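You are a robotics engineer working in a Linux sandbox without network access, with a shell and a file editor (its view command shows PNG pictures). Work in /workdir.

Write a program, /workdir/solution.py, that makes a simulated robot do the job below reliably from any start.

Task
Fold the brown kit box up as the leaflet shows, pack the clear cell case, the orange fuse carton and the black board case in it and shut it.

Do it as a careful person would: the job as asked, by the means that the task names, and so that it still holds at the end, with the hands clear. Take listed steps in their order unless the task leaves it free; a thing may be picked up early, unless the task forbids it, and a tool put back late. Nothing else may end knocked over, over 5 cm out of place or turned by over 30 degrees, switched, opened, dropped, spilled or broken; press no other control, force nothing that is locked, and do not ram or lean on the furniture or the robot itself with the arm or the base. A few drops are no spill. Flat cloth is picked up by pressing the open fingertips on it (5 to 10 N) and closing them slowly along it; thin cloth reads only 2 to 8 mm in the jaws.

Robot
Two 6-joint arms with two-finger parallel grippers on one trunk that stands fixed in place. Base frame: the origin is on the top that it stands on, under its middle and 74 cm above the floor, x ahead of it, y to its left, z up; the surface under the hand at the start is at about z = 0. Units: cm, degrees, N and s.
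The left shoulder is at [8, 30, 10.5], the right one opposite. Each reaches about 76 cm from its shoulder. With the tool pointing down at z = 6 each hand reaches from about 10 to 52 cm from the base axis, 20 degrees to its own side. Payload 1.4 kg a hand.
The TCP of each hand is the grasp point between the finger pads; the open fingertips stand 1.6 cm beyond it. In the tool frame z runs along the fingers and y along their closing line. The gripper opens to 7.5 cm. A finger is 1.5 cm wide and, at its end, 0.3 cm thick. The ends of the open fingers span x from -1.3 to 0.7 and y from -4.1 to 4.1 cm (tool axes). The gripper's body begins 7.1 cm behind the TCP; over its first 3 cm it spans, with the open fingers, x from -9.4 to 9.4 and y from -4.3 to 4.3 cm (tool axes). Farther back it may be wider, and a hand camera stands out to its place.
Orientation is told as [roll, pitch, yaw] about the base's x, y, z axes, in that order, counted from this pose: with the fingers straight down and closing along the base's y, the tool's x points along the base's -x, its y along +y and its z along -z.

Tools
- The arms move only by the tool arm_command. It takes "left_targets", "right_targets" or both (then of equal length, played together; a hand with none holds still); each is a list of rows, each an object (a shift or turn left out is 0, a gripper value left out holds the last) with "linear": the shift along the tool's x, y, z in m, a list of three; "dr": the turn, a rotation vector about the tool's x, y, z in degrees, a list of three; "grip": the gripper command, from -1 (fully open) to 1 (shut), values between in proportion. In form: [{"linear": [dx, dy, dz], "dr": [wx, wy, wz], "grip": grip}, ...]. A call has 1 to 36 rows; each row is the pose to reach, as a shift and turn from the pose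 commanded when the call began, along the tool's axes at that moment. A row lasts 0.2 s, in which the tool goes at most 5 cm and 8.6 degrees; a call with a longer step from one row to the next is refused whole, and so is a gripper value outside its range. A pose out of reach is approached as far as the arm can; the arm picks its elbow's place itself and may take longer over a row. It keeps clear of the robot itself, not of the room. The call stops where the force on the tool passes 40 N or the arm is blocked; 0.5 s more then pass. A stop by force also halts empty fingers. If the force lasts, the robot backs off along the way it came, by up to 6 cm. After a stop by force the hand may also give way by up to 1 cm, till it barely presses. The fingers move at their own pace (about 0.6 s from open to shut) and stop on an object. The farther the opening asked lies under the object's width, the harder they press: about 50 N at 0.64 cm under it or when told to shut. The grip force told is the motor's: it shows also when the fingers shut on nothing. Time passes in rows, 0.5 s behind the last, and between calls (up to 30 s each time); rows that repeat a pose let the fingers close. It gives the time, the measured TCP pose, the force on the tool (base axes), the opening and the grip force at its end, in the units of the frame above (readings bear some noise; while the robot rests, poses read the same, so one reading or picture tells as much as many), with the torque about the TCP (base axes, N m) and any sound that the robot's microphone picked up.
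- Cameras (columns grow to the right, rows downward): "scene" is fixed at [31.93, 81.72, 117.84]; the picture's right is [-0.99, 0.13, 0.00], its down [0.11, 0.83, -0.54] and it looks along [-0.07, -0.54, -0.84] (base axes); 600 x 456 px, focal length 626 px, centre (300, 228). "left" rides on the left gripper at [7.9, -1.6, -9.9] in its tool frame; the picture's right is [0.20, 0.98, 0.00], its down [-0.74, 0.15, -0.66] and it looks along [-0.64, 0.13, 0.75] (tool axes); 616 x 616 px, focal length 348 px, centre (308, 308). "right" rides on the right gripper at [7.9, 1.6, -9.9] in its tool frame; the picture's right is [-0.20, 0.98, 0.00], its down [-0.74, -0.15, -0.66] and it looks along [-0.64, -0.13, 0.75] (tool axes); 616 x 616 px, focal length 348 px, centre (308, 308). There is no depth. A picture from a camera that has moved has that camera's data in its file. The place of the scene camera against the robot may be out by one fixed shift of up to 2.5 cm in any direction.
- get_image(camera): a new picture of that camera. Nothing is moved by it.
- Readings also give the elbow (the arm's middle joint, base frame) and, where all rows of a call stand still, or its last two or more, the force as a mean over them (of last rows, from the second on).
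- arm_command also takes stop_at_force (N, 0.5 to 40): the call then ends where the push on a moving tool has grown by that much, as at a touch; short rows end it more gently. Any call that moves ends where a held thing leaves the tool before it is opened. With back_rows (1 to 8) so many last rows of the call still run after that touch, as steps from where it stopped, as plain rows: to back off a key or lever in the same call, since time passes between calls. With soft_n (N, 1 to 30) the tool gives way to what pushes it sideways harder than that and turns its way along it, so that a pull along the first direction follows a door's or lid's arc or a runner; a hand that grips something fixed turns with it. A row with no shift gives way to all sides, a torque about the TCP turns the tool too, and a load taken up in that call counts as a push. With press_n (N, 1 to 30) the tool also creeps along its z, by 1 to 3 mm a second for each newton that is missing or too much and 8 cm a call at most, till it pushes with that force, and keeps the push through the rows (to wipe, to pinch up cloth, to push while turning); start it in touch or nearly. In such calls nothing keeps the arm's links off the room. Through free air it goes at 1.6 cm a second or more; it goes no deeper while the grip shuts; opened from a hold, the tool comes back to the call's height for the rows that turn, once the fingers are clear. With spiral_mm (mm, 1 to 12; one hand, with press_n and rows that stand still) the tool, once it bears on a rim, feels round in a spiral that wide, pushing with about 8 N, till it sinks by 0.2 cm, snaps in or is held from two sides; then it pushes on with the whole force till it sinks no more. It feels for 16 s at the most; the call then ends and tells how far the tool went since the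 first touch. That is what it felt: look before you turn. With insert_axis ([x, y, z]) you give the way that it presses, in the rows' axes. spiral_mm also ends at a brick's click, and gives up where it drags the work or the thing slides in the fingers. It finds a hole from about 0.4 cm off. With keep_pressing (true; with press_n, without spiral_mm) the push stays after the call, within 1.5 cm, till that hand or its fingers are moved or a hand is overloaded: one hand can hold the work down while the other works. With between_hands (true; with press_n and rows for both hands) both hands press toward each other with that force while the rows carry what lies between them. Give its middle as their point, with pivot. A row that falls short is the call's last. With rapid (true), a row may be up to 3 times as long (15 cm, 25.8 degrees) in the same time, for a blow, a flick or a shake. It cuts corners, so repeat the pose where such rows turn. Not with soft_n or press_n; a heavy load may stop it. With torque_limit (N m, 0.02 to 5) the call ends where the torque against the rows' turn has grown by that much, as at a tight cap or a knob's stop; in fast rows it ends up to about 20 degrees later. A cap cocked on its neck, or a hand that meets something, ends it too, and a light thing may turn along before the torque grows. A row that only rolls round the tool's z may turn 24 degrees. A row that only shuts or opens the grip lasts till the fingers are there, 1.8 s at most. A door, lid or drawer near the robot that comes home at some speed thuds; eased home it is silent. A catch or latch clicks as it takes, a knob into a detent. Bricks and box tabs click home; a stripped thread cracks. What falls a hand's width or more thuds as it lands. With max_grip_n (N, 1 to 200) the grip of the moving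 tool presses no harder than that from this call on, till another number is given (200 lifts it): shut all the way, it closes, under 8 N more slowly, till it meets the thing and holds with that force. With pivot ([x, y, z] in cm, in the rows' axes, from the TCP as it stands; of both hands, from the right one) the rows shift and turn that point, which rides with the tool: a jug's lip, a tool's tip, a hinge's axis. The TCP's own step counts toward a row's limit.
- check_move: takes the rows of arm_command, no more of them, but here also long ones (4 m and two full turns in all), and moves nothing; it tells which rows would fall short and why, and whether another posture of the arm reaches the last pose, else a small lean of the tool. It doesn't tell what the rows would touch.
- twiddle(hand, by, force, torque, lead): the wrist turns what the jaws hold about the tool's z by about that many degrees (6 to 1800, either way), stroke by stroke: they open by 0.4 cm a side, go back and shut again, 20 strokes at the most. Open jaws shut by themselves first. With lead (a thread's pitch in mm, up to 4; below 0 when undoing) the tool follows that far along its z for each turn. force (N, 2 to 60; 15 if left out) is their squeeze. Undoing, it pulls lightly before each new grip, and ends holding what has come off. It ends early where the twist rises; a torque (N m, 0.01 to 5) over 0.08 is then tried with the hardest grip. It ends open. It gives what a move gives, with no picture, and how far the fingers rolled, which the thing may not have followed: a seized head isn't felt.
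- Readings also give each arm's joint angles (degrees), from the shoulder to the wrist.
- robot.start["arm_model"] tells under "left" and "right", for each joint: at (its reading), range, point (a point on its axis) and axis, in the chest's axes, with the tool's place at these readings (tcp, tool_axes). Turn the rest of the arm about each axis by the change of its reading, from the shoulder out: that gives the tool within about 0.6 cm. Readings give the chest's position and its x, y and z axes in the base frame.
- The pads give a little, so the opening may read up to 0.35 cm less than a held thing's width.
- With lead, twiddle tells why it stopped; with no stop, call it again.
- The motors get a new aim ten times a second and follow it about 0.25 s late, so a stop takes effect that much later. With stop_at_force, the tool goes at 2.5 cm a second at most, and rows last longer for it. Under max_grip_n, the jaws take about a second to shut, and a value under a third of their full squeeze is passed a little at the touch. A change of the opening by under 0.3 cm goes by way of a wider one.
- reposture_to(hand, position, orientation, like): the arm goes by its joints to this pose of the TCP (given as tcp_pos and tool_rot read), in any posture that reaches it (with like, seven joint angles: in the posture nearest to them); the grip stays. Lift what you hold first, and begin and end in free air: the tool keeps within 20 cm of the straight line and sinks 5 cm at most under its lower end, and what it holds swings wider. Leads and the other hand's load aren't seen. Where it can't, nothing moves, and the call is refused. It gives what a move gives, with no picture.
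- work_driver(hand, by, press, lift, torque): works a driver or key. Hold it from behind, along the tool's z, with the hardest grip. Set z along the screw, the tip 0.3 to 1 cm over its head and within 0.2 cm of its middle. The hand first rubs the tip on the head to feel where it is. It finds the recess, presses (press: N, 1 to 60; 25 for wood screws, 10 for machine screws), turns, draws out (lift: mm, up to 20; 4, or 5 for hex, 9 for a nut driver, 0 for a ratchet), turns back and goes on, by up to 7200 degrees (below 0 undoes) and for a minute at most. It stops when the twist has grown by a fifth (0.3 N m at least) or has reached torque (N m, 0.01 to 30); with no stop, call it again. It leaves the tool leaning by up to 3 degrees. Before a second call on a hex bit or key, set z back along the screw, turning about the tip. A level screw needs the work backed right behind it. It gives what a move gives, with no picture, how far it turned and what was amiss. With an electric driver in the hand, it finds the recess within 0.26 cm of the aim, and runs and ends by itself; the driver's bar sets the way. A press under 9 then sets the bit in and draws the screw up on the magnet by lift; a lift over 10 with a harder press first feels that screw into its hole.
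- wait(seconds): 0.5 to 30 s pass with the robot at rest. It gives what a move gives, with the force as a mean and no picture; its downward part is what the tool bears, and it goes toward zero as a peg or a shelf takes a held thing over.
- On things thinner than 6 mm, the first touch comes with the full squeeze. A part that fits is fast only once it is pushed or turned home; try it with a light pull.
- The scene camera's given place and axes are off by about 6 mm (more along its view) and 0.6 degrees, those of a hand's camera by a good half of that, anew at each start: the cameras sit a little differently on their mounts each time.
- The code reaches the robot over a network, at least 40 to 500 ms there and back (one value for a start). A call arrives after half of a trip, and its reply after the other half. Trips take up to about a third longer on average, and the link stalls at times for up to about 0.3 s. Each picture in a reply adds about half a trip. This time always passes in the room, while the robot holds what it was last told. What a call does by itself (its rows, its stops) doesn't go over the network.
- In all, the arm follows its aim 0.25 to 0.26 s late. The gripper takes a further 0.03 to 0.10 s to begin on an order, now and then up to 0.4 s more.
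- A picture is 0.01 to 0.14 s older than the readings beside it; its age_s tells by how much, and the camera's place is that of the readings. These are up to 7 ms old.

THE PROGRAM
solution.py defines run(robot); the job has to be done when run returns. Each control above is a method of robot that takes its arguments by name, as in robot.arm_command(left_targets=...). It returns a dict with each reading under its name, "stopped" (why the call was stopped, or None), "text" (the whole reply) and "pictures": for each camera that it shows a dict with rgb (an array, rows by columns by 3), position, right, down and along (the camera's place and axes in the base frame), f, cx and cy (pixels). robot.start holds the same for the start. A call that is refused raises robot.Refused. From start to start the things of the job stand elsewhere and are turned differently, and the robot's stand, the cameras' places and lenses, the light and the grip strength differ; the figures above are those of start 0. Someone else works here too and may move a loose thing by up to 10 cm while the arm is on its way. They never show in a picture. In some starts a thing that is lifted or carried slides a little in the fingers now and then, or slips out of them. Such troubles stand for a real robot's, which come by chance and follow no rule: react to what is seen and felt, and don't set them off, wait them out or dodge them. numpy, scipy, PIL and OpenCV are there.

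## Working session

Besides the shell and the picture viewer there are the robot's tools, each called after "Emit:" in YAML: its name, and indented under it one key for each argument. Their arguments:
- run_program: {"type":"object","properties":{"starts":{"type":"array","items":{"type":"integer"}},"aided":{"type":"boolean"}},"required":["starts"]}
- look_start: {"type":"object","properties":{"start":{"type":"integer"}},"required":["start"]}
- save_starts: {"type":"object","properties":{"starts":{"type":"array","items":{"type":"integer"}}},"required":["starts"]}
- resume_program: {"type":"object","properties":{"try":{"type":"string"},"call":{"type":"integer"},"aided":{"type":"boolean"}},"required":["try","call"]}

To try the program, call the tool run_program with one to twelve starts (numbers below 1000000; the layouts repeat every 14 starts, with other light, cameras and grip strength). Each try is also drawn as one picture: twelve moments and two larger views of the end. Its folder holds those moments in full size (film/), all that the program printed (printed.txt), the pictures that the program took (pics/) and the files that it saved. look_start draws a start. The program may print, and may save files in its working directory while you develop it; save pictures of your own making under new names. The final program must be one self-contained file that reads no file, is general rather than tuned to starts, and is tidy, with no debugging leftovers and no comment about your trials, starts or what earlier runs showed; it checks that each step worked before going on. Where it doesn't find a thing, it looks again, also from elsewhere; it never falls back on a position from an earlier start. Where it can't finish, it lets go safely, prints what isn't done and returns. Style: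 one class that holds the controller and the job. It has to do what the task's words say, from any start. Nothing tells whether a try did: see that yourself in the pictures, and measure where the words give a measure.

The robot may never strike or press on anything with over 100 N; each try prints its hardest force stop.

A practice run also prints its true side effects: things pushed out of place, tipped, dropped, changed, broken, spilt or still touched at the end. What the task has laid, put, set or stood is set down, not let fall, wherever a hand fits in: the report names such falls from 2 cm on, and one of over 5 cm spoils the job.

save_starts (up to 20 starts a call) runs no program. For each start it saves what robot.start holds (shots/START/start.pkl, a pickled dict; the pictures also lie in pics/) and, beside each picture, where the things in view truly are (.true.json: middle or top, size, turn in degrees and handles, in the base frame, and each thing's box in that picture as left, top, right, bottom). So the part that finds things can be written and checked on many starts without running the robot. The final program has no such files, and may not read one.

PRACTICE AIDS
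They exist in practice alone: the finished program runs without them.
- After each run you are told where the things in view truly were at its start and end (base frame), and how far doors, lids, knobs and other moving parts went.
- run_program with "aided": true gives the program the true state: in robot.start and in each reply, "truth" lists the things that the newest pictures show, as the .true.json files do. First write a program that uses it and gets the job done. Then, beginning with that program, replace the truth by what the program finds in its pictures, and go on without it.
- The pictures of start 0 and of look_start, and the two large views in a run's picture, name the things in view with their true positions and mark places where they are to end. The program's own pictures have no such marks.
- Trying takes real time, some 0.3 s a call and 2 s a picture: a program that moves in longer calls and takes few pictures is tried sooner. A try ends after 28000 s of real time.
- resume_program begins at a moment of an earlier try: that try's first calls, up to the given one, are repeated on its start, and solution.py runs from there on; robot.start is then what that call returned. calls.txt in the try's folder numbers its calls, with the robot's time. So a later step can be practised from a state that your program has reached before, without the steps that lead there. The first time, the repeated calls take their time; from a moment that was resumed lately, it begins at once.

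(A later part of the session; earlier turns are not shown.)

Emit:
run_program:
  starts: [140,141,142,143,144,145,146,147,148,149]

```text
start 140: the program ran to its end; ended at 1834 s after 986 calls; force stops 0; side effects: none; picture: runs/082_start140/film.png
truly, at the start (base frame, cm): brown kit box middle [15.8, 15.2, 0.2], turned -101.0 degrees; clear cell case middle [25.3, 37.8, 1.2], turned -162.0 degrees; orange fuse carton middle [34.7, 31.0, 1.4], turned -146.0 degrees; black board case middle [9.0, -10.8, 1.1], turned -166.0 degrees; brown kit box left lid wing middle [34.0, 22.0, 0.2], turned to 0.0 degrees (shut 90.0, open 0.0); brown kit box left back ear middle [26.1, 24.5, 0.2], turned to 0.0 degrees (shut 90.0, open 0.0); brown kit box lid flap middle [39.1, 10.7, 0.2], turned to 0.0 degrees (shut 90.0, open 0.0); brown kit box lid middle [31.8, 12.1, 0.2], turned to -0.0 degrees (shut 90.0, open 0.0); brown kit box left side middle [18.0, 26.1, 0.2], turned to 0.0 degrees (shut 90.0, open 0.0); brown kit box back wall middle [24.1, 13.6, 0.2], turned to -0.0 degrees (shut 90.0, open 0.0); brown kit box right lid wing middle [30.1, 2.1, 0.2], turned to 0.0 degrees (shut 90.0, open 0.0); leaflet middle [49.3, -5.3, 13.3], turned -136.0 degrees; brown kit box left front ear middle [9.6, 27.7, 0.2], turned to 0.0 degrees (shut 90.0, open 0.0); brown kit box front wall middle [7.6, 16.8, 0.2], turned to -0.0 degrees (shut 90.0, open 0.0); brown kit box right side middle [13.7, 4.3, 0.2], turned to 0.0 degrees (shut 90.0, open 0.0); brown kit box wall top middle [5.4, 17.2, 0.2], turned to -0.0 degrees (shut 90.0, open 0.0)
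truly, at the end (base frame, cm): brown kit box inside top [26.1, 3.0, 0.3], turned 76.0 degrees; brown kit box right side middle [28.4, 11.8, 2.1], turned to 90.0 degrees (shut 90.0, open 0.0); brown kit box right lid wing middle [27.7, 11.3, 2.3], turned to 100.5 degrees (shut 90.0, open 0.0); brown kit box back wall middle [19.9, 4.5, 2.1], turned to 87.1 degrees (shut 90.0, open 0.0); brown kit box lid middle [25.6, 3.1, 3.7], turned to 96.1 degrees (shut 90.0, open 0.0); brown kit box left side middle [24.1, -6.0, 2.1], turned to 89.9 degrees (shut 90.0, open 0.0); brown kit box left lid wing middle [23.8, -5.1, 2.3], turned to 101.8 degrees (shut 90.0, open 0.0); brown kit box wall top middle [32.2, 1.5, 4.1], turned to 79.9 degrees (shut 90.0, open 0.0); brown kit box inner wall middle [31.8, 1.6, 2.3], turned to 98.8 degrees (shut 90.0, open 0.0); brown kit box lid flap middle [31.4, 1.7, 1.9], turned to 83.3 degrees (shut 90.0, open 0.0); brown kit box front wall middle [32.5, 1.4, 2.1], turned to 89.3 degrees (shut 90.0, open 0.0); leaflet middle [49.3, -5.3, 13.3], turned -136.0 degrees
truly, parts that move: brown kit box left lid wing turns from 90 (shut) to 0 (open) degrees: 0 at the start, 0 to 172 on the way, 101.8 at the end; brown kit box left back ear turns from 90 (shut) to 0 (open) degrees: 0 at the start, -69.9 to 152.3 on the way, 89.3 at the end; brown kit box lid flap turns from 90 (shut) to 0 (open) degrees: 0 at the start, 0 to 124.3 on the way, 83.3 at the end; brown kit box lid turns from 90 (shut) to 0 (open) degrees: -0 at the start, -3.5 to 96.1 on the way, 96.1 at the end; brown kit box left side turns from 90 (shut) to 0 (open) degrees: 0 at the start, 0 to 157.9 on the way, 89.9 at the end; brown kit box back wall turns from 90 (shut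) to 0 (open) degrees: -0 at the start, -0.3 to 90.7 on the way, 87.1 at the end; brown kit box right lid wing turns from 90 (shut) to 0 (open) degrees: 0 at the start, 0 to 170.2 on the way, 100.5 at the end; brown kit box left front ear turns from 90 (shut) to 0 (open) degrees: 0 at the start, -70 to 161.9 on the way, 89.5 at the end
black board case: the black board case has slipped from the jaws
The box is folded, packed and shut.

start 141: the program ran to its end; ended at 1902 s after 963 calls; force stops 0; side effects: none; picture: runs/082_start141/film.png
truly, at the start (base frame, cm): brown kit box middle [31.5, 37.5, 0.2], turned -26.0 degrees; clear cell case middle [52.5, 60.2, 1.2], turned -26.0 degrees; brown kit box inside top [31.5, 37.7, 0.3], turned -26.0 degrees; orange fuse carton middle [53.7, 50.4, 1.4], turned -25.0 degrees; black board case middle [17.9, 1.7, 1.1], turned 77.0 degrees; brown kit box left lid wing middle [29.5, 56.8, 0.2], turned to 0.0 degrees (shut 90.0, open 0.0); brown kit box left back ear middle [25.1, 49.8, 0.2], turned to 0.0 degrees (shut 90.0, open 0.0); brown kit box left side middle [21.5, 42.3, 0.2], turned to 0.0 degrees (shut 90.0, open 0.0); brown kit box lid middle [38.5, 52.1, 0.2], turned to -0.0 degrees (shut 90.0, open 0.0); brown kit box lid flap middle [41.7, 58.8, 0.2], turned to 0.0 degrees (shut 90.0, open 0.0); brown kit box back wall middle [35.1, 45.0, 0.2], turned to -0.0 degrees (shut 90.0, open 0.0); brown kit box left front ear middle [17.8, 34.7, 0.2], turned to 0.0 degrees (shut 90.0, open 0.0); brown kit box right lid wing middle [47.8, 47.9, 0.2], turned to 0.0 degrees (shut 90.0, open 0.0); brown kit box front wall middle [27.8, 30.0, 0.2], turned to -0.0 degrees (shut 90.0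, open 0.0); brown kit box right back ear middle [45.1, 40.2, 0.2], turned to 0.0 degrees (shut 90.0, open 0.0); brown kit box wall top middle [26.8, 27.9, 0.2], turned to -0.0 degrees (shut 90.0, open 0.0)
truly, at the end (base frame, cm): brown kit box middle [25.9, 2.3, 0.2], turned 91.0 degrees; brown kit box right lid wing middle [25.2, 10.9, 2.5], turned to 92.7 degrees (shut 90.0, open 0.0); brown kit box right side middle [25.7, 11.5, 2.1], turned to 89.7 degrees (shut 90.0, open 0.0); brown kit box right back ear middle [19.7, 9.1, 2.1], turned to 89.6 degrees (shut 90.0, open 0.0); brown kit box left side middle [26.0, -6.8, 2.1], turned to 89.7 degrees (shut 90.0, open 0.0); brown kit box lid middle [25.2, 2.3, 3.9], turned to 94.5 degrees (shut 90.0, open 0.0); brown kit box wall top middle [32.0, 2.4, 4.1], turned to 81.8 degrees (shut 90.0, open 0.0); brown kit box back wall middle [19.4, 2.2, 2.1], turned to 86.9 degrees (shut 90.0, open 0.0); brown kit box lid flap middle [31.2, 2.4, 2.2], turned to 84.9 degrees (shut 90.0, open 0.0); brown kit box inner wall middle [31.6, 2.4, 2.2], turned to 97.0 degrees (shut 90.0, open 0.0); brown kit box front wall middle [32.3, 2.4, 2.1], turned to 89.3 degrees (shut 90.0, open 0.0)
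truly, parts that move: brown kit box left lid wing turns from 90 (shut) to 0 (open) degrees: 0 at the start, 0 to 172 on the way, 101 at the end; brown kit box left back ear turns from 90 (shut) to 0 (open) degrees: 0 at the start, -43.2 to 157.5 on the way, 89.3 at the end; brown kit box left side turns from 90 (shut) to 0 (open) degrees: 0 at the start, 0 to 150.1 on the way, 89.7 at the end; brown kit box lid turns from 90 (shut) to 0 (open) degrees: -0 at the start, -3.5 to 94.7 on the way, 94.5 at the end; brown kit box lid flap turns from 90 (shut) to 0 (open) degrees: 0 at the start, 0 to 125.7 on the way, 84.9 at the end; brown kit box back wall turns from 90 (shut) to 0 (open) degrees: -0 at the start, -0.4 to 90.7 on the way, 86.9 at the end; brown kit box left front ear turns from 90 (shut) to 0 (open) degrees: 0 at the start, -43.2 to 156.1 on the way, 89.5 at the end; brown kit box right lid wing turns from 90 (shut) to 0 (open) degrees: 0 at the start, 0 to 158.6 on the way, 92.7 at the end
The box is folded, packed and shut.

start 142: the program ran to its end; ended at 1754 s after 947 calls; force stops 0; side effects: packing bin tipped; packing bin was pushed out of place; picture: runs/082_start142/film.png
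truly, at the start (base frame, cm): brown kit box middle [24.5, 33.3, 0.2], turned 157.0 degrees; clear cell case middle [32.3, 50.7, 1.2], turned -12.0 degrees; orange fuse carton middle [47.8, 35.0, 1.4], turned 147.0 degrees; black board case middle [0.5, 17.8, 1.1], turned -95.0 degrees; brown kit box left side middle [34.7, 28.9, 0.2], turned to 0.0 degrees (shut 90.0, open 0.0); brown kit box left front ear middle [38.1, 36.7, 0.2], turned to 0.0 degrees (shut 90.0, open 0.0); brown kit box left back ear middle [31.4, 21.3, 0.2], turned to 0.0 degrees (shut 90.0, open 0.0); brown kit box front wall middle [27.8, 41.0, 0.2], turned to -0.0 degrees (shut 90.0, open 0.0); brown kit box wall top middle [28.7, 43.1, 0.2], turned to -0.0 degrees (shut 90.0, open 0.0); brown kit box inner wall middle [29.6, 45.1, 0.2], turned to 0.0 degrees (shut 90.0, open 0.0); brown kit box back wall middle [21.2, 25.6, 0.2], turned to -0.0 degrees (shut 90.0, open 0.0); brown kit box left lid wing middle [27.3, 14.1, 0.2], turned to 0.0 degrees (shut 90.0, open 0.0); brown kit box lid middle [18.1, 18.4, 0.2], turned to -0.0 degrees (shut 90.0, open 0.0); leaflet middle [55.9, 4.2, 13.3], turned -139.0 degrees; brown kit box right side middle [14.3, 37.6, 0.2], turned to 0.0 degrees (shut 90.0, open 0.0); brown kit box right front ear middle [17.7, 45.4, 0.2], turned to 0.0 degrees (shut 90.0, open 0.0)
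truly, at the end (base frame, cm): brown kit box middle [21.7, 12.5, 0.2], turned 107.0 degrees; brown kit box inside top [21.5, 12.4, 0.3], turned 107.0 degrees; brown kit box right lid wing middle [18.8, 20.4, 2.5], turned to 101.4 degrees (shut 90.0, open 0.0); brown kit box right side middle [19.0, 21.3, 2.1], turned to 89.7 degrees (shut 90.0, open 0.0); brown kit box right front ear middle [25.6, 20.7, 2.1], turned to 89.5 degrees (shut 90.0, open 0.0); brown kit box wall top middle [27.5, 14.2, 4.1], turned to 85.3 degrees (shut 90.0, open 0.0); brown kit box lid middle [21.0, 12.3, 3.9], turned to 94.4 degrees (shut 90.0, open 0.0); brown kit box lid flap middle [26.7, 14.0, 2.3], turned to 85.0 degrees (shut 90.0, open 0.0); brown kit box inner wall middle [27.1, 14.1, 2.2], turned to 93.6 degrees (shut 90.0, open 0.0); brown kit box front wall middle [27.8, 14.3, 2.1], turned to 89.2 degrees (shut 90.0, open 0.0); brown kit box back wall middle [15.4, 10.6, 2.1], turned to 86.9 degrees (shut 90.0, open 0.0); brown kit box left side middle [24.3, 3.7, 2.1], turned to 89.7 degrees (shut 90.0, open 0.0)
truly, parts that move: brown kit box left side turns from 90 (shut) to 0 (open) degrees: 0 at the start, 0 to 157.2 on the way, 89.7 at the end; brown kit box left front ear turns from 90 (shut) to 0 (open) degrees: 0 at the start, -67.4 to 160.7 on the way, 89.5 at the end; brown kit box left back ear turns from 90 (shut) to 0 (open) degrees: 0 at the start, -67.3 to 159 on the way, 89.3 at the end; brown kit box front wall turns from 90 (shut) to 0 (open) degrees: -0 at the start, -0.1 to 90.8 on the way, 89.2 at the end; brown kit box wall top turns from 90 (shut) to 0 (open) degrees: -0 at the start, -0 to 97.4 on the way, 85.3 at the end; brown kit box inner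 wall turns from 90 (shut) to 0 (open) degrees: 0 at the start, 0 to 111.2 on the way, 93.6 at the end; brown kit box back wall turns from 90 (shut) to 0 (open) degrees: -0 at the start, -1 to 90.8 on the way, 86.9 at the end; brown kit box left lid wing turns from 90 (shut) to 0 (open) degrees: 0 at the start, 0 to 172 on the way, 101.6 at the end
clear cell case: the clear cell case has slipped from the jaws
The box is folded, packed and shut.

start 143: the program ran to its end; ended at 1736 s after 970 calls; force stops 0; side effects: none; picture: runs/082_start143/film.png
truly, at the start (base frame, cm): brown kit box middle [35.4, 33.8, 0.2], turned 170.0 degrees; clear cell case middle [37.1, 55.7, 1.2], turned 108.0 degrees; brown kit box inside top [35.4, 33.6, 0.3], turned 170.0 degrees; orange fuse carton middle [55.7, 49.0, 1.4], turned 1.0 degrees; black board case middle [11.8, 4.4, 1.1], turned 128.0 degrees; brown kit box right front ear middle [26.0, 44.1, 0.2], turned to 0.0 degrees (shut 90.0, open 0.0); brown kit box inner wall middle [37.7, 46.5, 0.2], turned to 0.0 degrees (shut 90.0, open 0.0); brown kit box wall top middle [37.3, 44.3, 0.2], turned to -0.0 degrees (shut 90.0, open 0.0); brown kit box front wall middle [36.9, 42.0, 0.2], turned to -0.0 degrees (shut 90.0, open 0.0); brown kit box right side middle [24.5, 35.7, 0.2], turned to 0.0 degrees (shut 90.0, open 0.0); leaflet middle [49.4, -1.8, 13.3], turned -125.0 degrees; brown kit box right back ear middle [23.0, 27.6, 0.2], turned to 0.0 degrees (shut 90.0, open 0.0); brown kit box left front ear middle [47.8, 40.1, 0.2], turned to 0.0 degrees (shut 90.0, open 0.0); brown kit box back wall middle [33.9, 25.5, 0.2], turned to -0.0 degrees (shut 90.0, open 0.0); brown kit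 box left side middle [46.3, 31.8, 0.2], turned to 0.0 degrees (shut 90.0, open 0.0); brown kit box right lid wing middle [22.5, 19.4, 0.2], turned to 0.0 degrees (shut 90.0, open 0.0)
truly, at the end (base frame, cm): brown kit box middle [26.0, 3.5, 0.2], turned 89.0 degrees; brown kit box inside top [25.8, 3.5, 0.3], turned 89.0 degrees; brown kit box right lid wing middle [25.6, 12.0, 2.5], turned to 97.6 degrees (shut 90.0, open 0.0); brown kit box right side middle [26.1, 12.7, 2.1], turned to 89.7 degrees (shut 90.0, open 0.0); brown kit box right front ear middle [32.2, 10.2, 2.1], turned to 89.5 degrees (shut 90.0, open 0.0); brown kit box lid middle [25.3, 3.5, 4.0], turned to 93.9 degrees (shut 90.0, open 0.0); brown kit box back wall middle [19.5, 3.6, 2.1], turned to 86.8 degrees (shut 90.0, open 0.0); brown kit box wall top middle [32.1, 3.4, 4.1], turned to 81.7 degrees (shut 90.0, open 0.0); brown kit box left side middle [25.9, -5.6, 2.1], turned to 90.5 degrees (shut 90.0, open 0.0); brown kit box left lid wing middle [25.4, -4.9, 2.6], turned to 98.6 degrees (shut 90.0, open 0.0); brown kit box lid flap middle [31.3, 3.5, 2.4], turned to 85.4 degrees (shut 90.0, open 0.0); brown kit box inner wall middle [31.7, 3.5, 2.2], turned to 97.1 degrees (shut 90.0, open 0.0); brown kit box front wall middle [32.4, 3.4, 2.1], turned to 89.3 degrees (shut 90.0, open 0.0)
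truly, parts that move: brown kit box right front ear turns from 90 (shut) to 0 (open) degrees: 0 at the start, -56.3 to 161.2 on the way, 89.5 at the end; brown kit box inner wall turns from 90 (shut) to 0 (open) degrees: 0 at the start, 0 to 111.4 on the way, 97.1 at the end; brown kit box wall top turns from 90 (shut) to 0 (open) degrees: -0 at the start, -0 to 98.3 on the way, 81.7 at the end; brown kit box front wall turns from 90 (shut) to 0 (open) degrees: -0 at the start, -0.1 to 90.8 on the way, 89.3 at the end; brown kit box right side turns from 90 (shut) to 0 (open) degrees: 0 at the start, 0 to 154 on the way, 89.7 at the end; brown kit box right back ear turns from 90 (shut) to 0 (open) degrees: 0 at the start, -56.3 to 155.1 on the way, 89.3 at the end; brown kit box left front ear turns from 90 (shut) to 0 (open) degrees: 0 at the start, -19.3 to 153.6 on the way, 89.5 at the end; brown kit box back wall turns from 90 (shut) to 0 (open) degrees: -0 at the start, -0.4 to 90.7 on the way, 86.8 at the end
left side: stopped in row 2 (left hand): the arm was blocked (hand on something outside); the commanded pose is now the measured one
left side: stopped in row 2 (left hand): the arm was blocked (hand on something outside); the commanded pose is now the measured one
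The box is folded, packed and shut.

start 144: the program ran to its end; ended at 1957 s after 908 calls; force stops 0; side effects: none; picture: runs/082_start144/film.png
truly, at the start (base frame, cm): brown kit box middle [25.3, 29.6, 0.2], turned -141.0 degrees; clear cell case middle [28.8, 53.1, 1.2], turned -65.0 degrees; brown kit box inside top [25.4, 29.4, 0.3], turned -141.0 degrees; orange fuse carton middle [52.2, 42.6, 1.4], turned 10.0 degrees; black board case middle [19.8, 2.6, 1.1], turned 98.0 degrees; brown kit box inner wall middle [17.1, 39.6, 0.2], turned to 0.0 degrees (shut 90.0, open 0.0); brown kit box wall top middle [18.5, 37.8, 0.2], turned to -0.0 degrees (shut 90.0, open 0.0); brown kit box left front ear middle [28.5, 43.2, 0.2], turned to 0.0 degrees (shut 90.0, open 0.0); brown kit box front wall middle [20.0, 36.1, 0.2], turned to -0.0 degrees (shut 90.0, open 0.0); brown kit box left side middle [33.9, 36.6, 0.2], turned to 0.0 degrees (shut 90.0, open 0.0); brown kit box right front ear middle [11.3, 29.1, 0.2], turned to 0.0 degrees (shut 90.0, open 0.0); brown kit box right side middle [16.7, 22.5, 0.2], turned to 0.0 degrees (shut 90.0, open 0.0); brown kit box left back ear middle [39.1, 30.2, 0.2], turned to 0.0 degrees (shut 90.0, open 0.0); brown kit box right lid wing middle [27.9, 10.4, 0.2], turned to 0.0 degrees (shut 90.0, open 0.0); brown kit box back wall middle [30.6, 23.1, 0.2], turned to -0.0 degrees (shut 90.0, open 0.0); brown kit box lid flap middle [40.3, 11.3, 0.2], turned to 0.0 degrees (shut 90.0, open 0.0)
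truly, at the end (base frame, cm): brown kit box inside top [20.2, 12.9, 0.3], turned 107.0 degrees; brown kit box right lid wing middle [17.5, 20.9, 2.6], turned to 102.0 degrees (shut 90.0, open 0.0); brown kit box right side middle [17.7, 21.7, 2.1], turned to 90.7 degrees (shut 90.0, open 0.0); brown kit box wall top middle [26.2, 14.8, 4.1], turned to 86.2 degrees (shut 90.0, open 0.0); brown kit box lid middle [19.7, 12.8, 4.0], turned to 93.2 degrees (shut 90.0, open 0.0); brown kit box lid flap middle [25.4, 14.5, 2.5], turned to 86.0 degrees (shut 90.0, open 0.0); brown kit box inner wall middle [25.9, 14.7, 2.2], turned to 92.7 degrees (shut 90.0, open 0.0); brown kit box front wall middle [26.6, 14.9, 2.1], turned to 89.2 degrees (shut 90.0, open 0.0); brown kit box back wall middle [14.2, 11.1, 2.1], turned to 86.8 degrees (shut 90.0, open 0.0); brown kit box left side middle [23.1, 4.2, 2.1], turned to 89.6 degrees (shut 90.0, open 0.0)
truly, parts that move: brown kit box inner wall turns from 90 (shut) to 0 (open) degrees: 0 at the start, 0 to 111.5 on the way, 92.7 at the end; brown kit box wall top turns from 90 (shut) to 0 (open) degrees: -0 at the start, -0 to 98.4 on the way, 86.2 at the end; brown kit box left front ear turns from 90 (shut) to 0 (open) degrees: 0 at the start, -29.1 to 153.7 on the way, 89.5 at the end; brown kit box front wall turns from 90 (shut) to 0 (open) degrees: -0 at the start, -0.1 to 90.7 on the way, 89.2 at the end; brown kit box left side turns from 90 (shut) to 0 (open) degrees: 0 at the start, 0 to 146.8 on the way, 89.6 at the end; brown kit box right front ear turns from 90 (shut) to 0 (open) degrees: 0 at the start, -68.3 to 159.2 on the way, 89.5 at the end; brown kit box right side turns from 90 (shut) to 0 (open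) degrees: 0 at the start, 0 to 158.3 on the way, 90.7 at the end; brown kit box left back ear turns from 90 (shut) to 0 (open) degrees: 0 at the start, -29 to 156 on the way, 89.2 at the end
The box is folded, packed and shut.

start 145: the program ran to its end; ended at 1564 s after 867 calls; force stops 0; side effects: none; picture: runs/082_start145/film.png
truly, at the start (base frame, cm): brown kit box middle [26.1, 34.3, 0.2], turned -131.0 degrees; clear cell case middle [52.6, 41.5, 1.2], turned 121.0 degrees; brown kit box inside top [26.2, 34.2, 0.3], turned -131.0 degrees; orange fuse carton middle [35.0, 49.9, 1.4], turned -114.0 degrees; black board case middle [12.5, 16.4, 1.1], turned -89.0 degrees; brown kit box left front ear middle [26.9, 48.3, 0.2], turned to 0.0 degrees (shut 90.0, open 0.0); brown kit box inner wall middle [16.3, 42.8, 0.2], turned to 0.0 degrees (shut 90.0, open 0.0); brown kit box wall top middle [18.0, 41.3, 0.2], turned to -0.0 degrees (shut 90.0, open 0.0); brown kit box front wall middle [19.7, 39.8, 0.2], turned to -0.0 degrees (shut 90.0, open 0.0); brown kit box left side middle [33.3, 42.7, 0.2], turned to 0.0 degrees (shut 90.0, open 0.0); brown kit box right front ear middle [12.4, 31.5, 0.2], turned to 0.0 degrees (shut 90.0, open 0.0); brown kit box left back ear middle [39.6, 37.3, 0.2], turned to 0.0 degrees (shut 90.0, open 0.0); brown kit box back wall middle [32.4, 28.9, 0.2], turned to -0.0 degrees (shut 90.0, open 0.0); brown kit box right side middle [18.8, 25.9, 0.2], turned to 0.0 degrees (shut 90.0, open 0.0); leaflet middle [61.0, 9.6, 13.3], turned -133.0 degrees; brown kit box right lid wing middle [31.9, 15.9, 0.2], turned to 0.0 degrees (shut 90.0, open 0.0)
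truly, at the end (base frame, cm): brown kit box middle [25.4, 2.4, 0.2], turned 89.0 degrees; brown kit box right side middle [25.5, 11.6, 2.1], turned to 89.7 degrees (shut 90.0, open 0.0); brown kit box right lid wing middle [25.0, 10.8, 2.3], turned to 100.7 degrees (shut 90.0, open 0.0); brown kit box right back ear middle [19.4, 9.4, 2.1], turned to 89.3 degrees (shut 90.0, open 0.0); brown kit box left side middle [25.3, -6.8, 2.1], turned to 89.7 degrees (shut 90.0, open 0.0); brown kit box lid middle [24.7, 2.4, 3.7], turned to 96.0 degrees (shut 90.0, open 0.0); brown kit box back wall middle [18.9, 2.5, 2.1], turned to 87.1 degrees (shut 90.0, open 0.0); brown kit box wall top middle [31.5, 2.3, 4.1], turned to 86.0 degrees (shut 90.0, open 0.0); brown kit box inner wall middle [31.1, 2.3, 2.2], turned to 92.9 degrees (shut 90.0, open 0.0); brown kit box lid flap middle [30.7, 2.3, 1.9], turned to 83.4 degrees (shut 90.0, open 0.0); brown kit box front wall middle [31.8, 2.3, 2.1], turned to 89.2 degrees (shut 90.0, open 0.0)
truly, parts that move: brown kit box left front ear turns from 90 (shut) to 0 (open) degrees: 0 at the start, -30.4 to 155.4 on the way, 89.5 at the end; brown kit box inner wall turns from 90 (shut) to 0 (open) degrees: 0 at the start, 0 to 111 on the way, 92.9 at the end; brown kit box wall top turns from 90 (shut) to 0 (open) degrees: -0 at the start, -0 to 98.2 on the way, 86 at the end; brown kit box front wall turns from 90 (shut) to 0 (open) degrees: -0 at the start, -0.1 to 90.7 on the way, 89.2 at the end; brown kit box left side turns from 90 (shut) to 0 (open) degrees: 0 at the start, 0 to 147 on the way, 89.7 at the end; brown kit box right front ear turns from 90 (shut) to 0 (open) degrees: 0 at the start, -71.3 to 162.4 on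 the way, 89.5 at the end; brown kit box left back ear turns from 90 (shut) to 0 (open) degrees: 0 at the start, -30.3 to 154.6 on the way, 89.3 at the end; brown kit box back wall turns from 90 (shut) to 0 (open) degrees: -0 at the start, -0.4 to 90.7 on the way, 87.1 at the end
The box is folded, packed and shut.

start 146: the program ran to its end; ended at 1947 s after 953 calls; force stops 0; side effects: none; picture: runs/082_start146/film.png
truly, at the start (base frame, cm): brown kit box middle [28.8, 31.4, 0.2], turned -137.0 degrees; clear cell case middle [54.3, 50.1, 1.2], turned -45.0 degrees; brown kit box inside top [28.9, 31.3, 0.3], turned -137.0 degrees; orange fuse carton middle [33.9, 54.2, 1.4], turned -21.0 degrees; black board case middle [9.5, 17.4, 1.1], turned -45.0 degrees; brown kit box inner wall middle [20.0, 40.9, 0.2], turned to 0.0 degrees (shut 90.0, open 0.0); brown kit box wall top middle [21.5, 39.2, 0.2], turned to -0.0 degrees (shut 90.0, open 0.0); brown kit box left front ear middle [31.1, 45.2, 0.2], turned to 0.0 degrees (shut 90.0, open 0.0); brown kit box front wall middle [23.1, 37.6, 0.2], turned to -0.0 degrees (shut 90.0, open 0.0); brown kit box right front ear middle [14.9, 30.1, 0.2], turned to 0.0 degrees (shut 90.0, open 0.0); brown kit box left side middle [36.9, 39.0, 0.2], turned to 0.0 degrees (shut 90.0, open 0.0); brown kit box right side middle [20.6, 23.9, 0.2], turned to 0.0 degrees (shut 90.0, open 0.0); leaflet middle [53.1, -4.0, 13.3], turned -133.0 degrees; brown kit box left back ear middle [42.5, 32.9, 0.2], turned to 0.0 degrees (shut 90.0, open 0.0); brown kit box back wall middle [34.5, 25.3, 0.2], turned to -0.0 degrees (shut 90.0, open 0.0); brown kit box right back ear middle [26.3, 17.8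, 0.2], turned to 0.0 degrees (shut 90.0, open 0.0)
truly, at the end (base frame, cm): brown kit box middle [26.7, 6.6, 0.2], turned 94.0 degrees; brown kit box right lid wing middle [25.6, 15.0, 2.5], turned to 98.0 degrees (shut 90.0, open 0.0); brown kit box right side middle [26.0, 15.7, 2.1], turned to 90.0 degrees (shut 90.0, open 0.0); brown kit box right back ear middle [20.1, 13.0, 2.1], turned to 89.3 degrees (shut 90.0, open 0.0); brown kit box lid middle [26.0, 6.5, 3.9], turned to 94.1 degrees (shut 90.0, open 0.0); brown kit box wall top middle [32.8, 7.0, 4.1], turned to 79.4 degrees (shut 90.0, open 0.0); brown kit box back wall middle [20.2, 6.1, 2.1], turned to 86.9 degrees (shut 90.0, open 0.0); brown kit box lid flap middle [32.0, 6.9, 2.3], turned to 85.3 degrees (shut 90.0, open 0.0); brown kit box left side middle [27.4, -2.6, 2.1], turned to 89.7 degrees (shut 90.0, open 0.0); brown kit box inner wall middle [32.4, 7.0, 2.3], turned to 99.4 degrees (shut 90.0, open 0.0); brown kit box front wall middle [33.1, 7.0, 2.1], turned to 89.3 degrees (shut 90.0, open 0.0)
truly, parts that move: brown kit box inner wall turns from 90 (shut) to 0 (open) degrees: 0 at the start, 0 to 111.5 on the way, 99.4 at the end; brown kit box wall top turns from 90 (shut) to 0 (open) degrees: -0 at the start, -0 to 94.8 on the way, 79.4 at the end; brown kit box left front ear turns from 90 (shut) to 0 (open) degrees: 0 at the start, -24.4 to 153.5 on the way, 89.5 at the end; brown kit box front wall turns from 90 (shut) to 0 (open) degrees: -0 at the start, -0.1 to 90.7 on the way, 89.3 at the end; brown kit box right front ear turns from 90 (shut) to 0 (open) degrees: 0 at the start, -35.8 to 151.7 on the way, 89.5 at the end; brown kit box left side turns from 90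 (shut) to 0 (open) degrees: 0 at the start, 0 to 144.7 on the way, 89.7 at the end; brown kit box right side turns from 90 (shut) to 0 (open) degrees: 0 at the start, 0 to 148.3 on the way, 90 at the end; brown kit box left back ear turns from 90 (shut) to 0 (open) degrees: 0 at the start, -24.4 to 152.9 on the way, 89.3 at the end
black board case: the black board case is not where it was
The box is folded, packed and shut.

start 147: the program ran to its end; ended at 1651 s after 880 calls; force stops 0; side effects: none; picture: runs/082_start147/film.png
truly, at the start (base frame, cm): brown kit box middle [27.0, 19.9, 0.2], turned -98.0 degrees; clear cell case middle [51.6, 34.4, 1.2], turned -41.0 degrees; brown kit box inside top [27.2, 19.9, 0.3], turned -98.0 degrees; orange fuse carton middle [44.2, 40.7, 1.4], turned 139.0 degrees; black board case middle [10.9, 4.6, 1.1], turned -116.0 degrees; brown kit box left back ear middle [36.9, 29.7, 0.2], turned to 0.0 degrees (shut 90.0, open 0.0); brown kit box left lid wing middle [44.8, 27.5, 0.2], turned to 0.0 degrees (shut 90.0, open 0.0); brown kit box left side middle [28.6, 30.9, 0.2], turned to 0.0 degrees (shut 90.0, open 0.0); brown kit box back wall middle [35.3, 18.7, 0.2], turned to -0.0 degrees (shut 90.0, open 0.0); brown kit box lid middle [43.1, 17.6, 0.2], turned to -0.0 degrees (shut 90.0, open 0.0); brown kit box lid flap middle [50.4, 16.5, 0.2], turned to 0.0 degrees (shut 90.0, open 0.0); brown kit box left front ear middle [20.2, 32.1, 0.2], turned to 0.0 degrees (shut 90.0, open 0.0); brown kit box right back ear middle [33.6, 7.8, 0.2], turned to 0.0 degrees (shut 90.0, open 0.0); brown kit box front wall middle [18.7, 21.2, 0.2], turned to -0.0 degrees (shut 90.0, open 0.0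); brown kit box wall top middle [16.5, 21.5, 0.2], turned to -0.0 degrees (shut 90.0, open 0.0); brown kit box right side middle [25.4, 8.9, 0.2], turned to 0.0 degrees (shut 90.0, open 0.0)
truly, at the end (base frame, cm): brown kit box inside top [28.6, 6.0, 0.3], turned 76.0 degrees; brown kit box right lid wing middle [30.3, 14.4, 2.5], turned to 97.8 degrees (shut 90.0, open 0.0); brown kit box right side middle [30.9, 14.9, 2.1], turned to 89.7 degrees (shut 90.0, open 0.0); brown kit box back wall middle [22.4, 7.5, 2.1], turned to 86.9 degrees (shut 90.0, open 0.0); brown kit box lid middle [28.1, 6.2, 3.9], turned to 94.4 degrees (shut 90.0, open 0.0); brown kit box wall top middle [34.7, 4.5, 4.1], turned to 85.9 degrees (shut 90.0, open 0.0); brown kit box lid flap middle [33.9, 4.7, 2.3], turned to 85.0 degrees (shut 90.0, open 0.0); brown kit box left side middle [26.6, -2.9, 2.1], turned to 90.2 degrees (shut 90.0, open 0.0); brown kit box inner wall middle [34.3, 4.6, 2.2], turned to 93.0 degrees (shut 90.0, open 0.0); brown kit box left lid wing middle [26.3, -2.1, 2.5], turned to 101.2 degrees (shut 90.0, open 0.0); brown kit box front wall middle [35.0, 4.5, 2.1], turned to 89.2 degrees (shut 90.0, open 0.0)
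truly, parts that move: brown kit box left back ear turns from 90 (shut) to 0 (open) degrees: 0 at the start, -42.5 to 158.1 on the way, 89.3 at the end; brown kit box left lid wing turns from 90 (shut) to 0 (open) degrees: 0 at the start, 0 to 172 on the way, 101.2 at the end; brown kit box left side turns from 90 (shut) to 0 (open) degrees: 0 at the start, 0 to 150.1 on the way, 90.2 at the end; brown kit box back wall turns from 90 (shut) to 0 (open) degrees: -0 at the start, -0.4 to 90.8 on the way, 86.9 at the end; brown kit box lid turns from 90 (shut) to 0 (open) degrees: -0 at the start, -3.4 to 94.4 on the way, 94.4 at the end; brown kit box lid flap turns from 90 (shut) to 0 (open) degrees: 0 at the start, 0 to 122.8 on the way, 85 at the end; brown kit box left front ear turns from 90 (shut) to 0 (open) degrees: 0 at the start, -42.5 to 149 on the way, 89.5 at the end; brown kit box right back ear turns from 90 (shut) to 0 (open) degrees: 0 at the start, -45.1 to 149.9 on the way, 89.3 at the end
clear cell case: the clear cell case is not where it was
The box is folded, packed and shut.

start 148: the program ran to its end; ended at 1607 s after 857 calls; force stops 0; side effects: none; picture: runs/082_start148/film.png
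truly, at the start (base frame, cm): brown kit box middle [30.5, 26.4, 0.2], turned 162.0 degrees; clear cell case middle [50.1, 37.3, 1.2], turned -80.0 degrees; brown kit box inside top [30.5, 26.3, 0.3], turned 162.0 degrees; orange fuse carton middle [43.7, 60.5, 1.4], turned 115.0 degrees; black board case middle [5.1, 14.0, 1.1], turned -124.0 degrees; brown kit box left front ear middle [43.7, 31.0, 0.2], turned to 0.0 degrees (shut 90.0, open 0.0); brown kit box left side middle [41.1, 22.9, 0.2], turned to 0.0 degrees (shut 90.0, open 0.0); brown kit box front wall middle [33.2, 34.4, 0.2], turned to -0.0 degrees (shut 90.0, open 0.0); brown kit box wall top middle [33.9, 36.6, 0.2], turned to -0.0 degrees (shut 90.0, open 0.0); brown kit box inner wall middle [34.6, 38.7, 0.2], turned to 0.0 degrees (shut 90.0, open 0.0); brown kit box left back ear middle [38.4, 15.1, 0.2], turned to 0.0 degrees (shut 90.0, open 0.0); brown kit box back wall middle [27.9, 18.5, 0.2], turned to -0.0 degrees (shut 90.0, open 0.0); brown kit box right front ear middle [22.7, 38.0, 0.2], turned to 0.0 degrees (shut 90.0, open 0.0); brown kit box right side middle [20.0, 29.9, 0.2], turned to 0.0 degrees (shut 90.0, open 0.0); brown kit box left lid wing middle [34.9, 7.6, 0.2], turned to 0.0 degrees (shut 90.0, open 0.0); brown kit box lid middle [25.4, 11.0, 0.2], turned to -0.0 degrees (shut 90.0, open 0.0)
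truly, at the end (base frame, cm): brown kit box middle [24.8, 2.9, 0.2], turned 89.0 degrees; brown kit box right lid wing middle [24.5, 11.4, 2.9], turned to 99.9 degrees (shut 90.0, open 0.0); brown kit box right side middle [24.9, 12.1, 2.1], turned to 89.4 degrees (shut 90.0, open 0.0); brown kit box right back ear middle [18.8, 9.9, 2.1], turned to 89.2 degrees (shut 90.0, open 0.0); brown kit box lid middle [24.1, 2.9, 4.3], turned to 91.1 degrees (shut 90.0, open 0.0); brown kit box wall top middle [30.9, 2.9, 4.1], turned to 83.2 degrees (shut 90.0, open 0.0); brown kit box back wall middle [18.3, 3.0, 2.1], turned to 86.6 degrees (shut 90.0, open 0.0); brown kit box lid flap middle [30.1, 2.9, 3.0], turned to 87.6 degrees (shut 90.0, open 0.0); brown kit box inner wall middle [30.5, 2.9, 2.2], turned to 95.7 degrees (shut 90.0, open 0.0); brown kit box front wall middle [31.2, 2.9, 2.1], turned to 89.3 degrees (shut 90.0, open 0.0)
truly, parts that move: brown kit box left front ear turns from 90 (shut) to 0 (open) degrees: 0 at the start, -15.3 to 154.5 on the way, 89.5 at the end; brown kit box left side turns from 90 (shut) to 0 (open) degrees: 0 at the start, 0 to 141.5 on the way, 89.6 at the end; brown kit box front wall turns from 90 (shut) to 0 (open) degrees: -0 at the start, -0.1 to 90.8 on the way, 89.3 at the end; brown kit box wall top turns from 90 (shut) to 0 (open) degrees: -0 at the start, -0 to 98.3 on the way, 83.2 at the end; brown kit box inner wall turns from 90 (shut) to 0 (open) degrees: 0 at the start, 0 to 111.6 on the way, 95.7 at the end; brown kit box left back ear turns from 90 (shut) to 0 (open) degrees: 0 at the start, -15.2 to 154.2 on the way, 89.2 at the end; brown kit box back wall turns from 90 (shut) to 0 (open) degrees: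 -0 at the start, -0.3 to 90.7 on the way, 86.6 at the end; brown kit box right front ear turns from 90 (shut) to 0 (open) degrees: 0 at the start, -67.3 to 160.4 on the way, 89.5 at the end
The box is folded, packed and shut.

start 149: the program ran to its end; ended at 1775 s after 880 calls; force stops 0; side effects: none; picture: runs/082_start149/film.png
truly, at the start (base frame, cm): brown kit box middle [20.9, -14.1, 0.2], turned 139.0 degrees; clear cell case middle [0.9, -11.5, 1.2], turned 148.0 degrees; orange fuse carton middle [20.2, 21.5, 1.4], turned -114.0 degrees; black board case middle [10.8, -47.2, 1.1], turned 38.0 degrees; parts bin middle [53.5, 35.0, 6.3], turned -90.0 degrees; brown kit box left side middle [29.2, -21.5, 0.2], turned to 0.0 degrees (shut 90.0, open 0.0); brown kit box left front ear middle [34.8, -15.1, 0.2], turned to 0.0 degrees (shut 90.0, open 0.0); brown kit box left back ear middle [23.7, -27.7, 0.2], turned to 0.0 degrees (shut 90.0, open 0.0); leaflet middle [54.7, -15.6, 13.3], turned -85.0 degrees; brown kit box left lid wing middle [17.6, -33.2, 0.2], turned to 0.0 degrees (shut 90.0, open 0.0); brown kit box front wall middle [26.4, -7.8, 0.2], turned to -0.0 degrees (shut 90.0, open 0.0); brown kit box back wall middle [15.3, -20.4, 0.2], turned to -0.0 degrees (shut 90.0, open 0.0); brown kit box wall top middle [27.9, -6.1, 0.2], turned to -0.0 degrees (shut 90.0, open 0.0); brown kit box inner wall middle [29.4, -4.4, 0.2], turned to 0.0 degrees (shut 90.0, open 0.0); brown kit box lid middle [10.2, -26.3, 0.2], turned to -0.0 degrees (shut 90.0, open 0.0); brown kit box lid flap middle [5.3, -31.9, 0.2], turned to 0.0 degrees (shut 90.0, open 0.0)
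truly, at the end (base frame, cm): brown kit box inside top [24.6, -2.2, 0.3], turned 91.0 degrees; brown kit box left side middle [24.9, -11.3, 2.1], turned to 89.9 degrees (shut 90.0, open 0.0); brown kit box right side middle [24.7, 7.0, 2.1], turned to 89.7 degrees (shut 90.0, open 0.0); brown kit box right lid wing middle [24.2, 6.2, 2.4], turned to 101.2 degrees (shut 90.0, open 0.0); brown kit box right back ear middle [18.6, 4.7, 2.1], turned to 89.3 degrees (shut 90.0, open 0.0); brown kit box lid middle [24.1, -2.2, 3.8], turned to 95.1 degrees (shut 90.0, open 0.0); brown kit box wall top middle [30.9, -2.1, 4.1], turned to 79.9 degrees (shut 90.0, open 0.0); brown kit box back wall middle [18.3, -2.2, 2.1], turned to 87.0 degrees (shut 90.0, open 0.0); brown kit box inner wall middle [30.5, -2.1, 2.3], turned to 98.9 degrees (shut 90.0, open 0.0); brown kit box lid flap middle [30.1, -2.1, 2.1], turned to 84.3 degrees (shut 90.0, open 0.0); brown kit box front wall middle [31.2, -2.1, 2.1], turned to 89.3 degrees (shut 90.0, open 0.0); parts bin middle [53.5, 35.0, 6.3], turned -90.0 degrees; leaflet middle [55.6, -15.6, 13.3], turned -87.0 degrees
truly, parts that move: brown kit box left side turns from 90 (shut) to 0 (open) degrees: 0 at the start, 0 to 147.2 on the way, 89.9 at the end; brown kit box left front ear turns from 90 (shut) to 0 (open) degrees: 0 at the start, -31.2 to 152.8 on the way, 89.5 at the end; brown kit box left back ear turns from 90 (shut) to 0 (open) degrees: 0 at the start, -31.1 to 147.6 on the way, 89.3 at the end; brown kit box left lid wing turns from 90 (shut) to 0 (open) degrees: 0 at the start, 0 to 172 on the way, 101.2 at the end; brown kit box front wall turns from 90 (shut) to 0 (open) degrees: -0 at the start, -0.1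 to 90.7 on the way, 89.3 at the end; brown kit box back wall turns from 90 (shut) to 0 (open) degrees: -0 at the start, -0.3 to 90.7 on the way, 87 at the end; brown kit box wall top turns from 90 (shut) to 0 (open) degrees: -0 at the start, -0 to 94.7 on the way, 79.9 at the end; brown kit box inner wall turns from 90 (shut) to 0 (open) degrees: 0 at the start, 0 to 113 on the way, 98.9 at the end
The box is folded, packed and shut.
```

```bash
cd /workdir; ls runs/082_start142 runs/082_start142/film; ls runs/082_start142/pics | wc -l; head -c 1500 runs/082_start142/calls.txt; cat runs/082_start142/printed.txt; cat dev/mont.py
```

```text
runs/082_start142:
calls.txt
film
film.png
pics
printed.txt
solution.py

runs/082_start142/film:
00_0s.png
01_91s.png
02_183s.png
03_428s.png
04_608s.png
05_797s.png
06_1027s.png
07_1270s.png
08_1427s.png
09_1493s.png
10_1644s.png
11_1754s.png
300
1 3.9 s arm_command
2 4.7 s reposture_to
3 8.2 s arm_command
4 9.0 s reposture_to
5 9.1 s get_image
6 13.2 s arm_command
7 14.3 s wait
8 14.4 s get_image
9 16.9 s arm_command
10 18.0 s wait
11 18.1 s get_image
12 22.0 s arm_command
13 23.1 s wait
14 23.2 s get_image
15 27.6 s arm_command
16 28.6 s wait
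17 28.8 s get_image
18 31.6 s arm_command
19 32.7 s wait
20 32.8 s get_image
21 36.7 s arm_command
22 37.8 s wait
23 37.9 s get_image
24 40.8 s arm_command
25 41.0 s get_image
26 46.0 s arm_command
27 47.1 s wait
28 47.2 s get_image
29 50.8 s arm_command
30 51.9 s wait
31 52.0 s get_image
32 54.9 s arm_command
33 56.1 s wait
34 56.2 s get_image
35 59.8 s arm_command
36 60.9 s wait
37 61.0 s get_image
38 66.5 s arm_command
39 69.6 s arm_command
40 70.7 s wait
41 70.8 s get_image
42 72.6 s arm_command
43 75.5 s arm_command
44 80.5 s arm_command
45 85.5 s arm_command
46 87.1 s arm_command
47 88.1 s arm_command
48 89.1 s arm_command
49 91.0 s arm_command
50 93.8 s arm_command
51 94.8 s arm_command
52 95.9 s wait
53 96.1 s get_image
54 101.4 s arm_command
55 106.7 s arm_command
56 108.4 s arm_command
57 109.5 s wait
58 109.5 s get_image
59 112.6 s arm_command
60 113.7 s wait
61 113.8 s get_image
62 119.2 s arm_command
63 121.9 s arm_command
64 123.0 s wait
65 123.1 s get_image
66 123.4 s get_image
67 129.6 s arm_command
68 130.6 s arm_command
69 134.2 s arm_command
70 135.3 s wait
71 135.4 s get_image
72 136.9 s arm_command
73 139.0 s arm_command
74 141.2 s arm_command
75 143.4 s arclear cell case: the clear cell case has slipped from the jaws
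The box is folded, packed and shut.
import sys,pickle,numpy as np
from PIL import Image
def load(f):
    if f.endswith('.pkl'):
        P=pickle.load(open(f,'rb')); im=Image.fromarray(P['rgb'])
    else: im=Image.open(f).convert('RGB')
    if im.size[0]==im.size[1]: im=im.rotate(180)
    return im
if __name__=='__main__':
    out=sys.argv[1]; cols=int(sys.argv[2]); sc=float(sys.argv[3]); ims=[load(f) for f in sys.argv[4:]]
    ims=[i.resize((int(i.size[0]*sc),int(i.size[1]*sc)),Image.LANCZOS) for i in ims]
    w=max(i.size[0] for i in ims); h=max(i.size[1] for i in ims)
    W=Image.new('RGB',(w*cols,h*((len(ims)+cols-1)//cols)))
    for k,i in enumerate(ims): W.paste(i,(w*(k%cols),h*(k//cols)))
    W.save(out)
```

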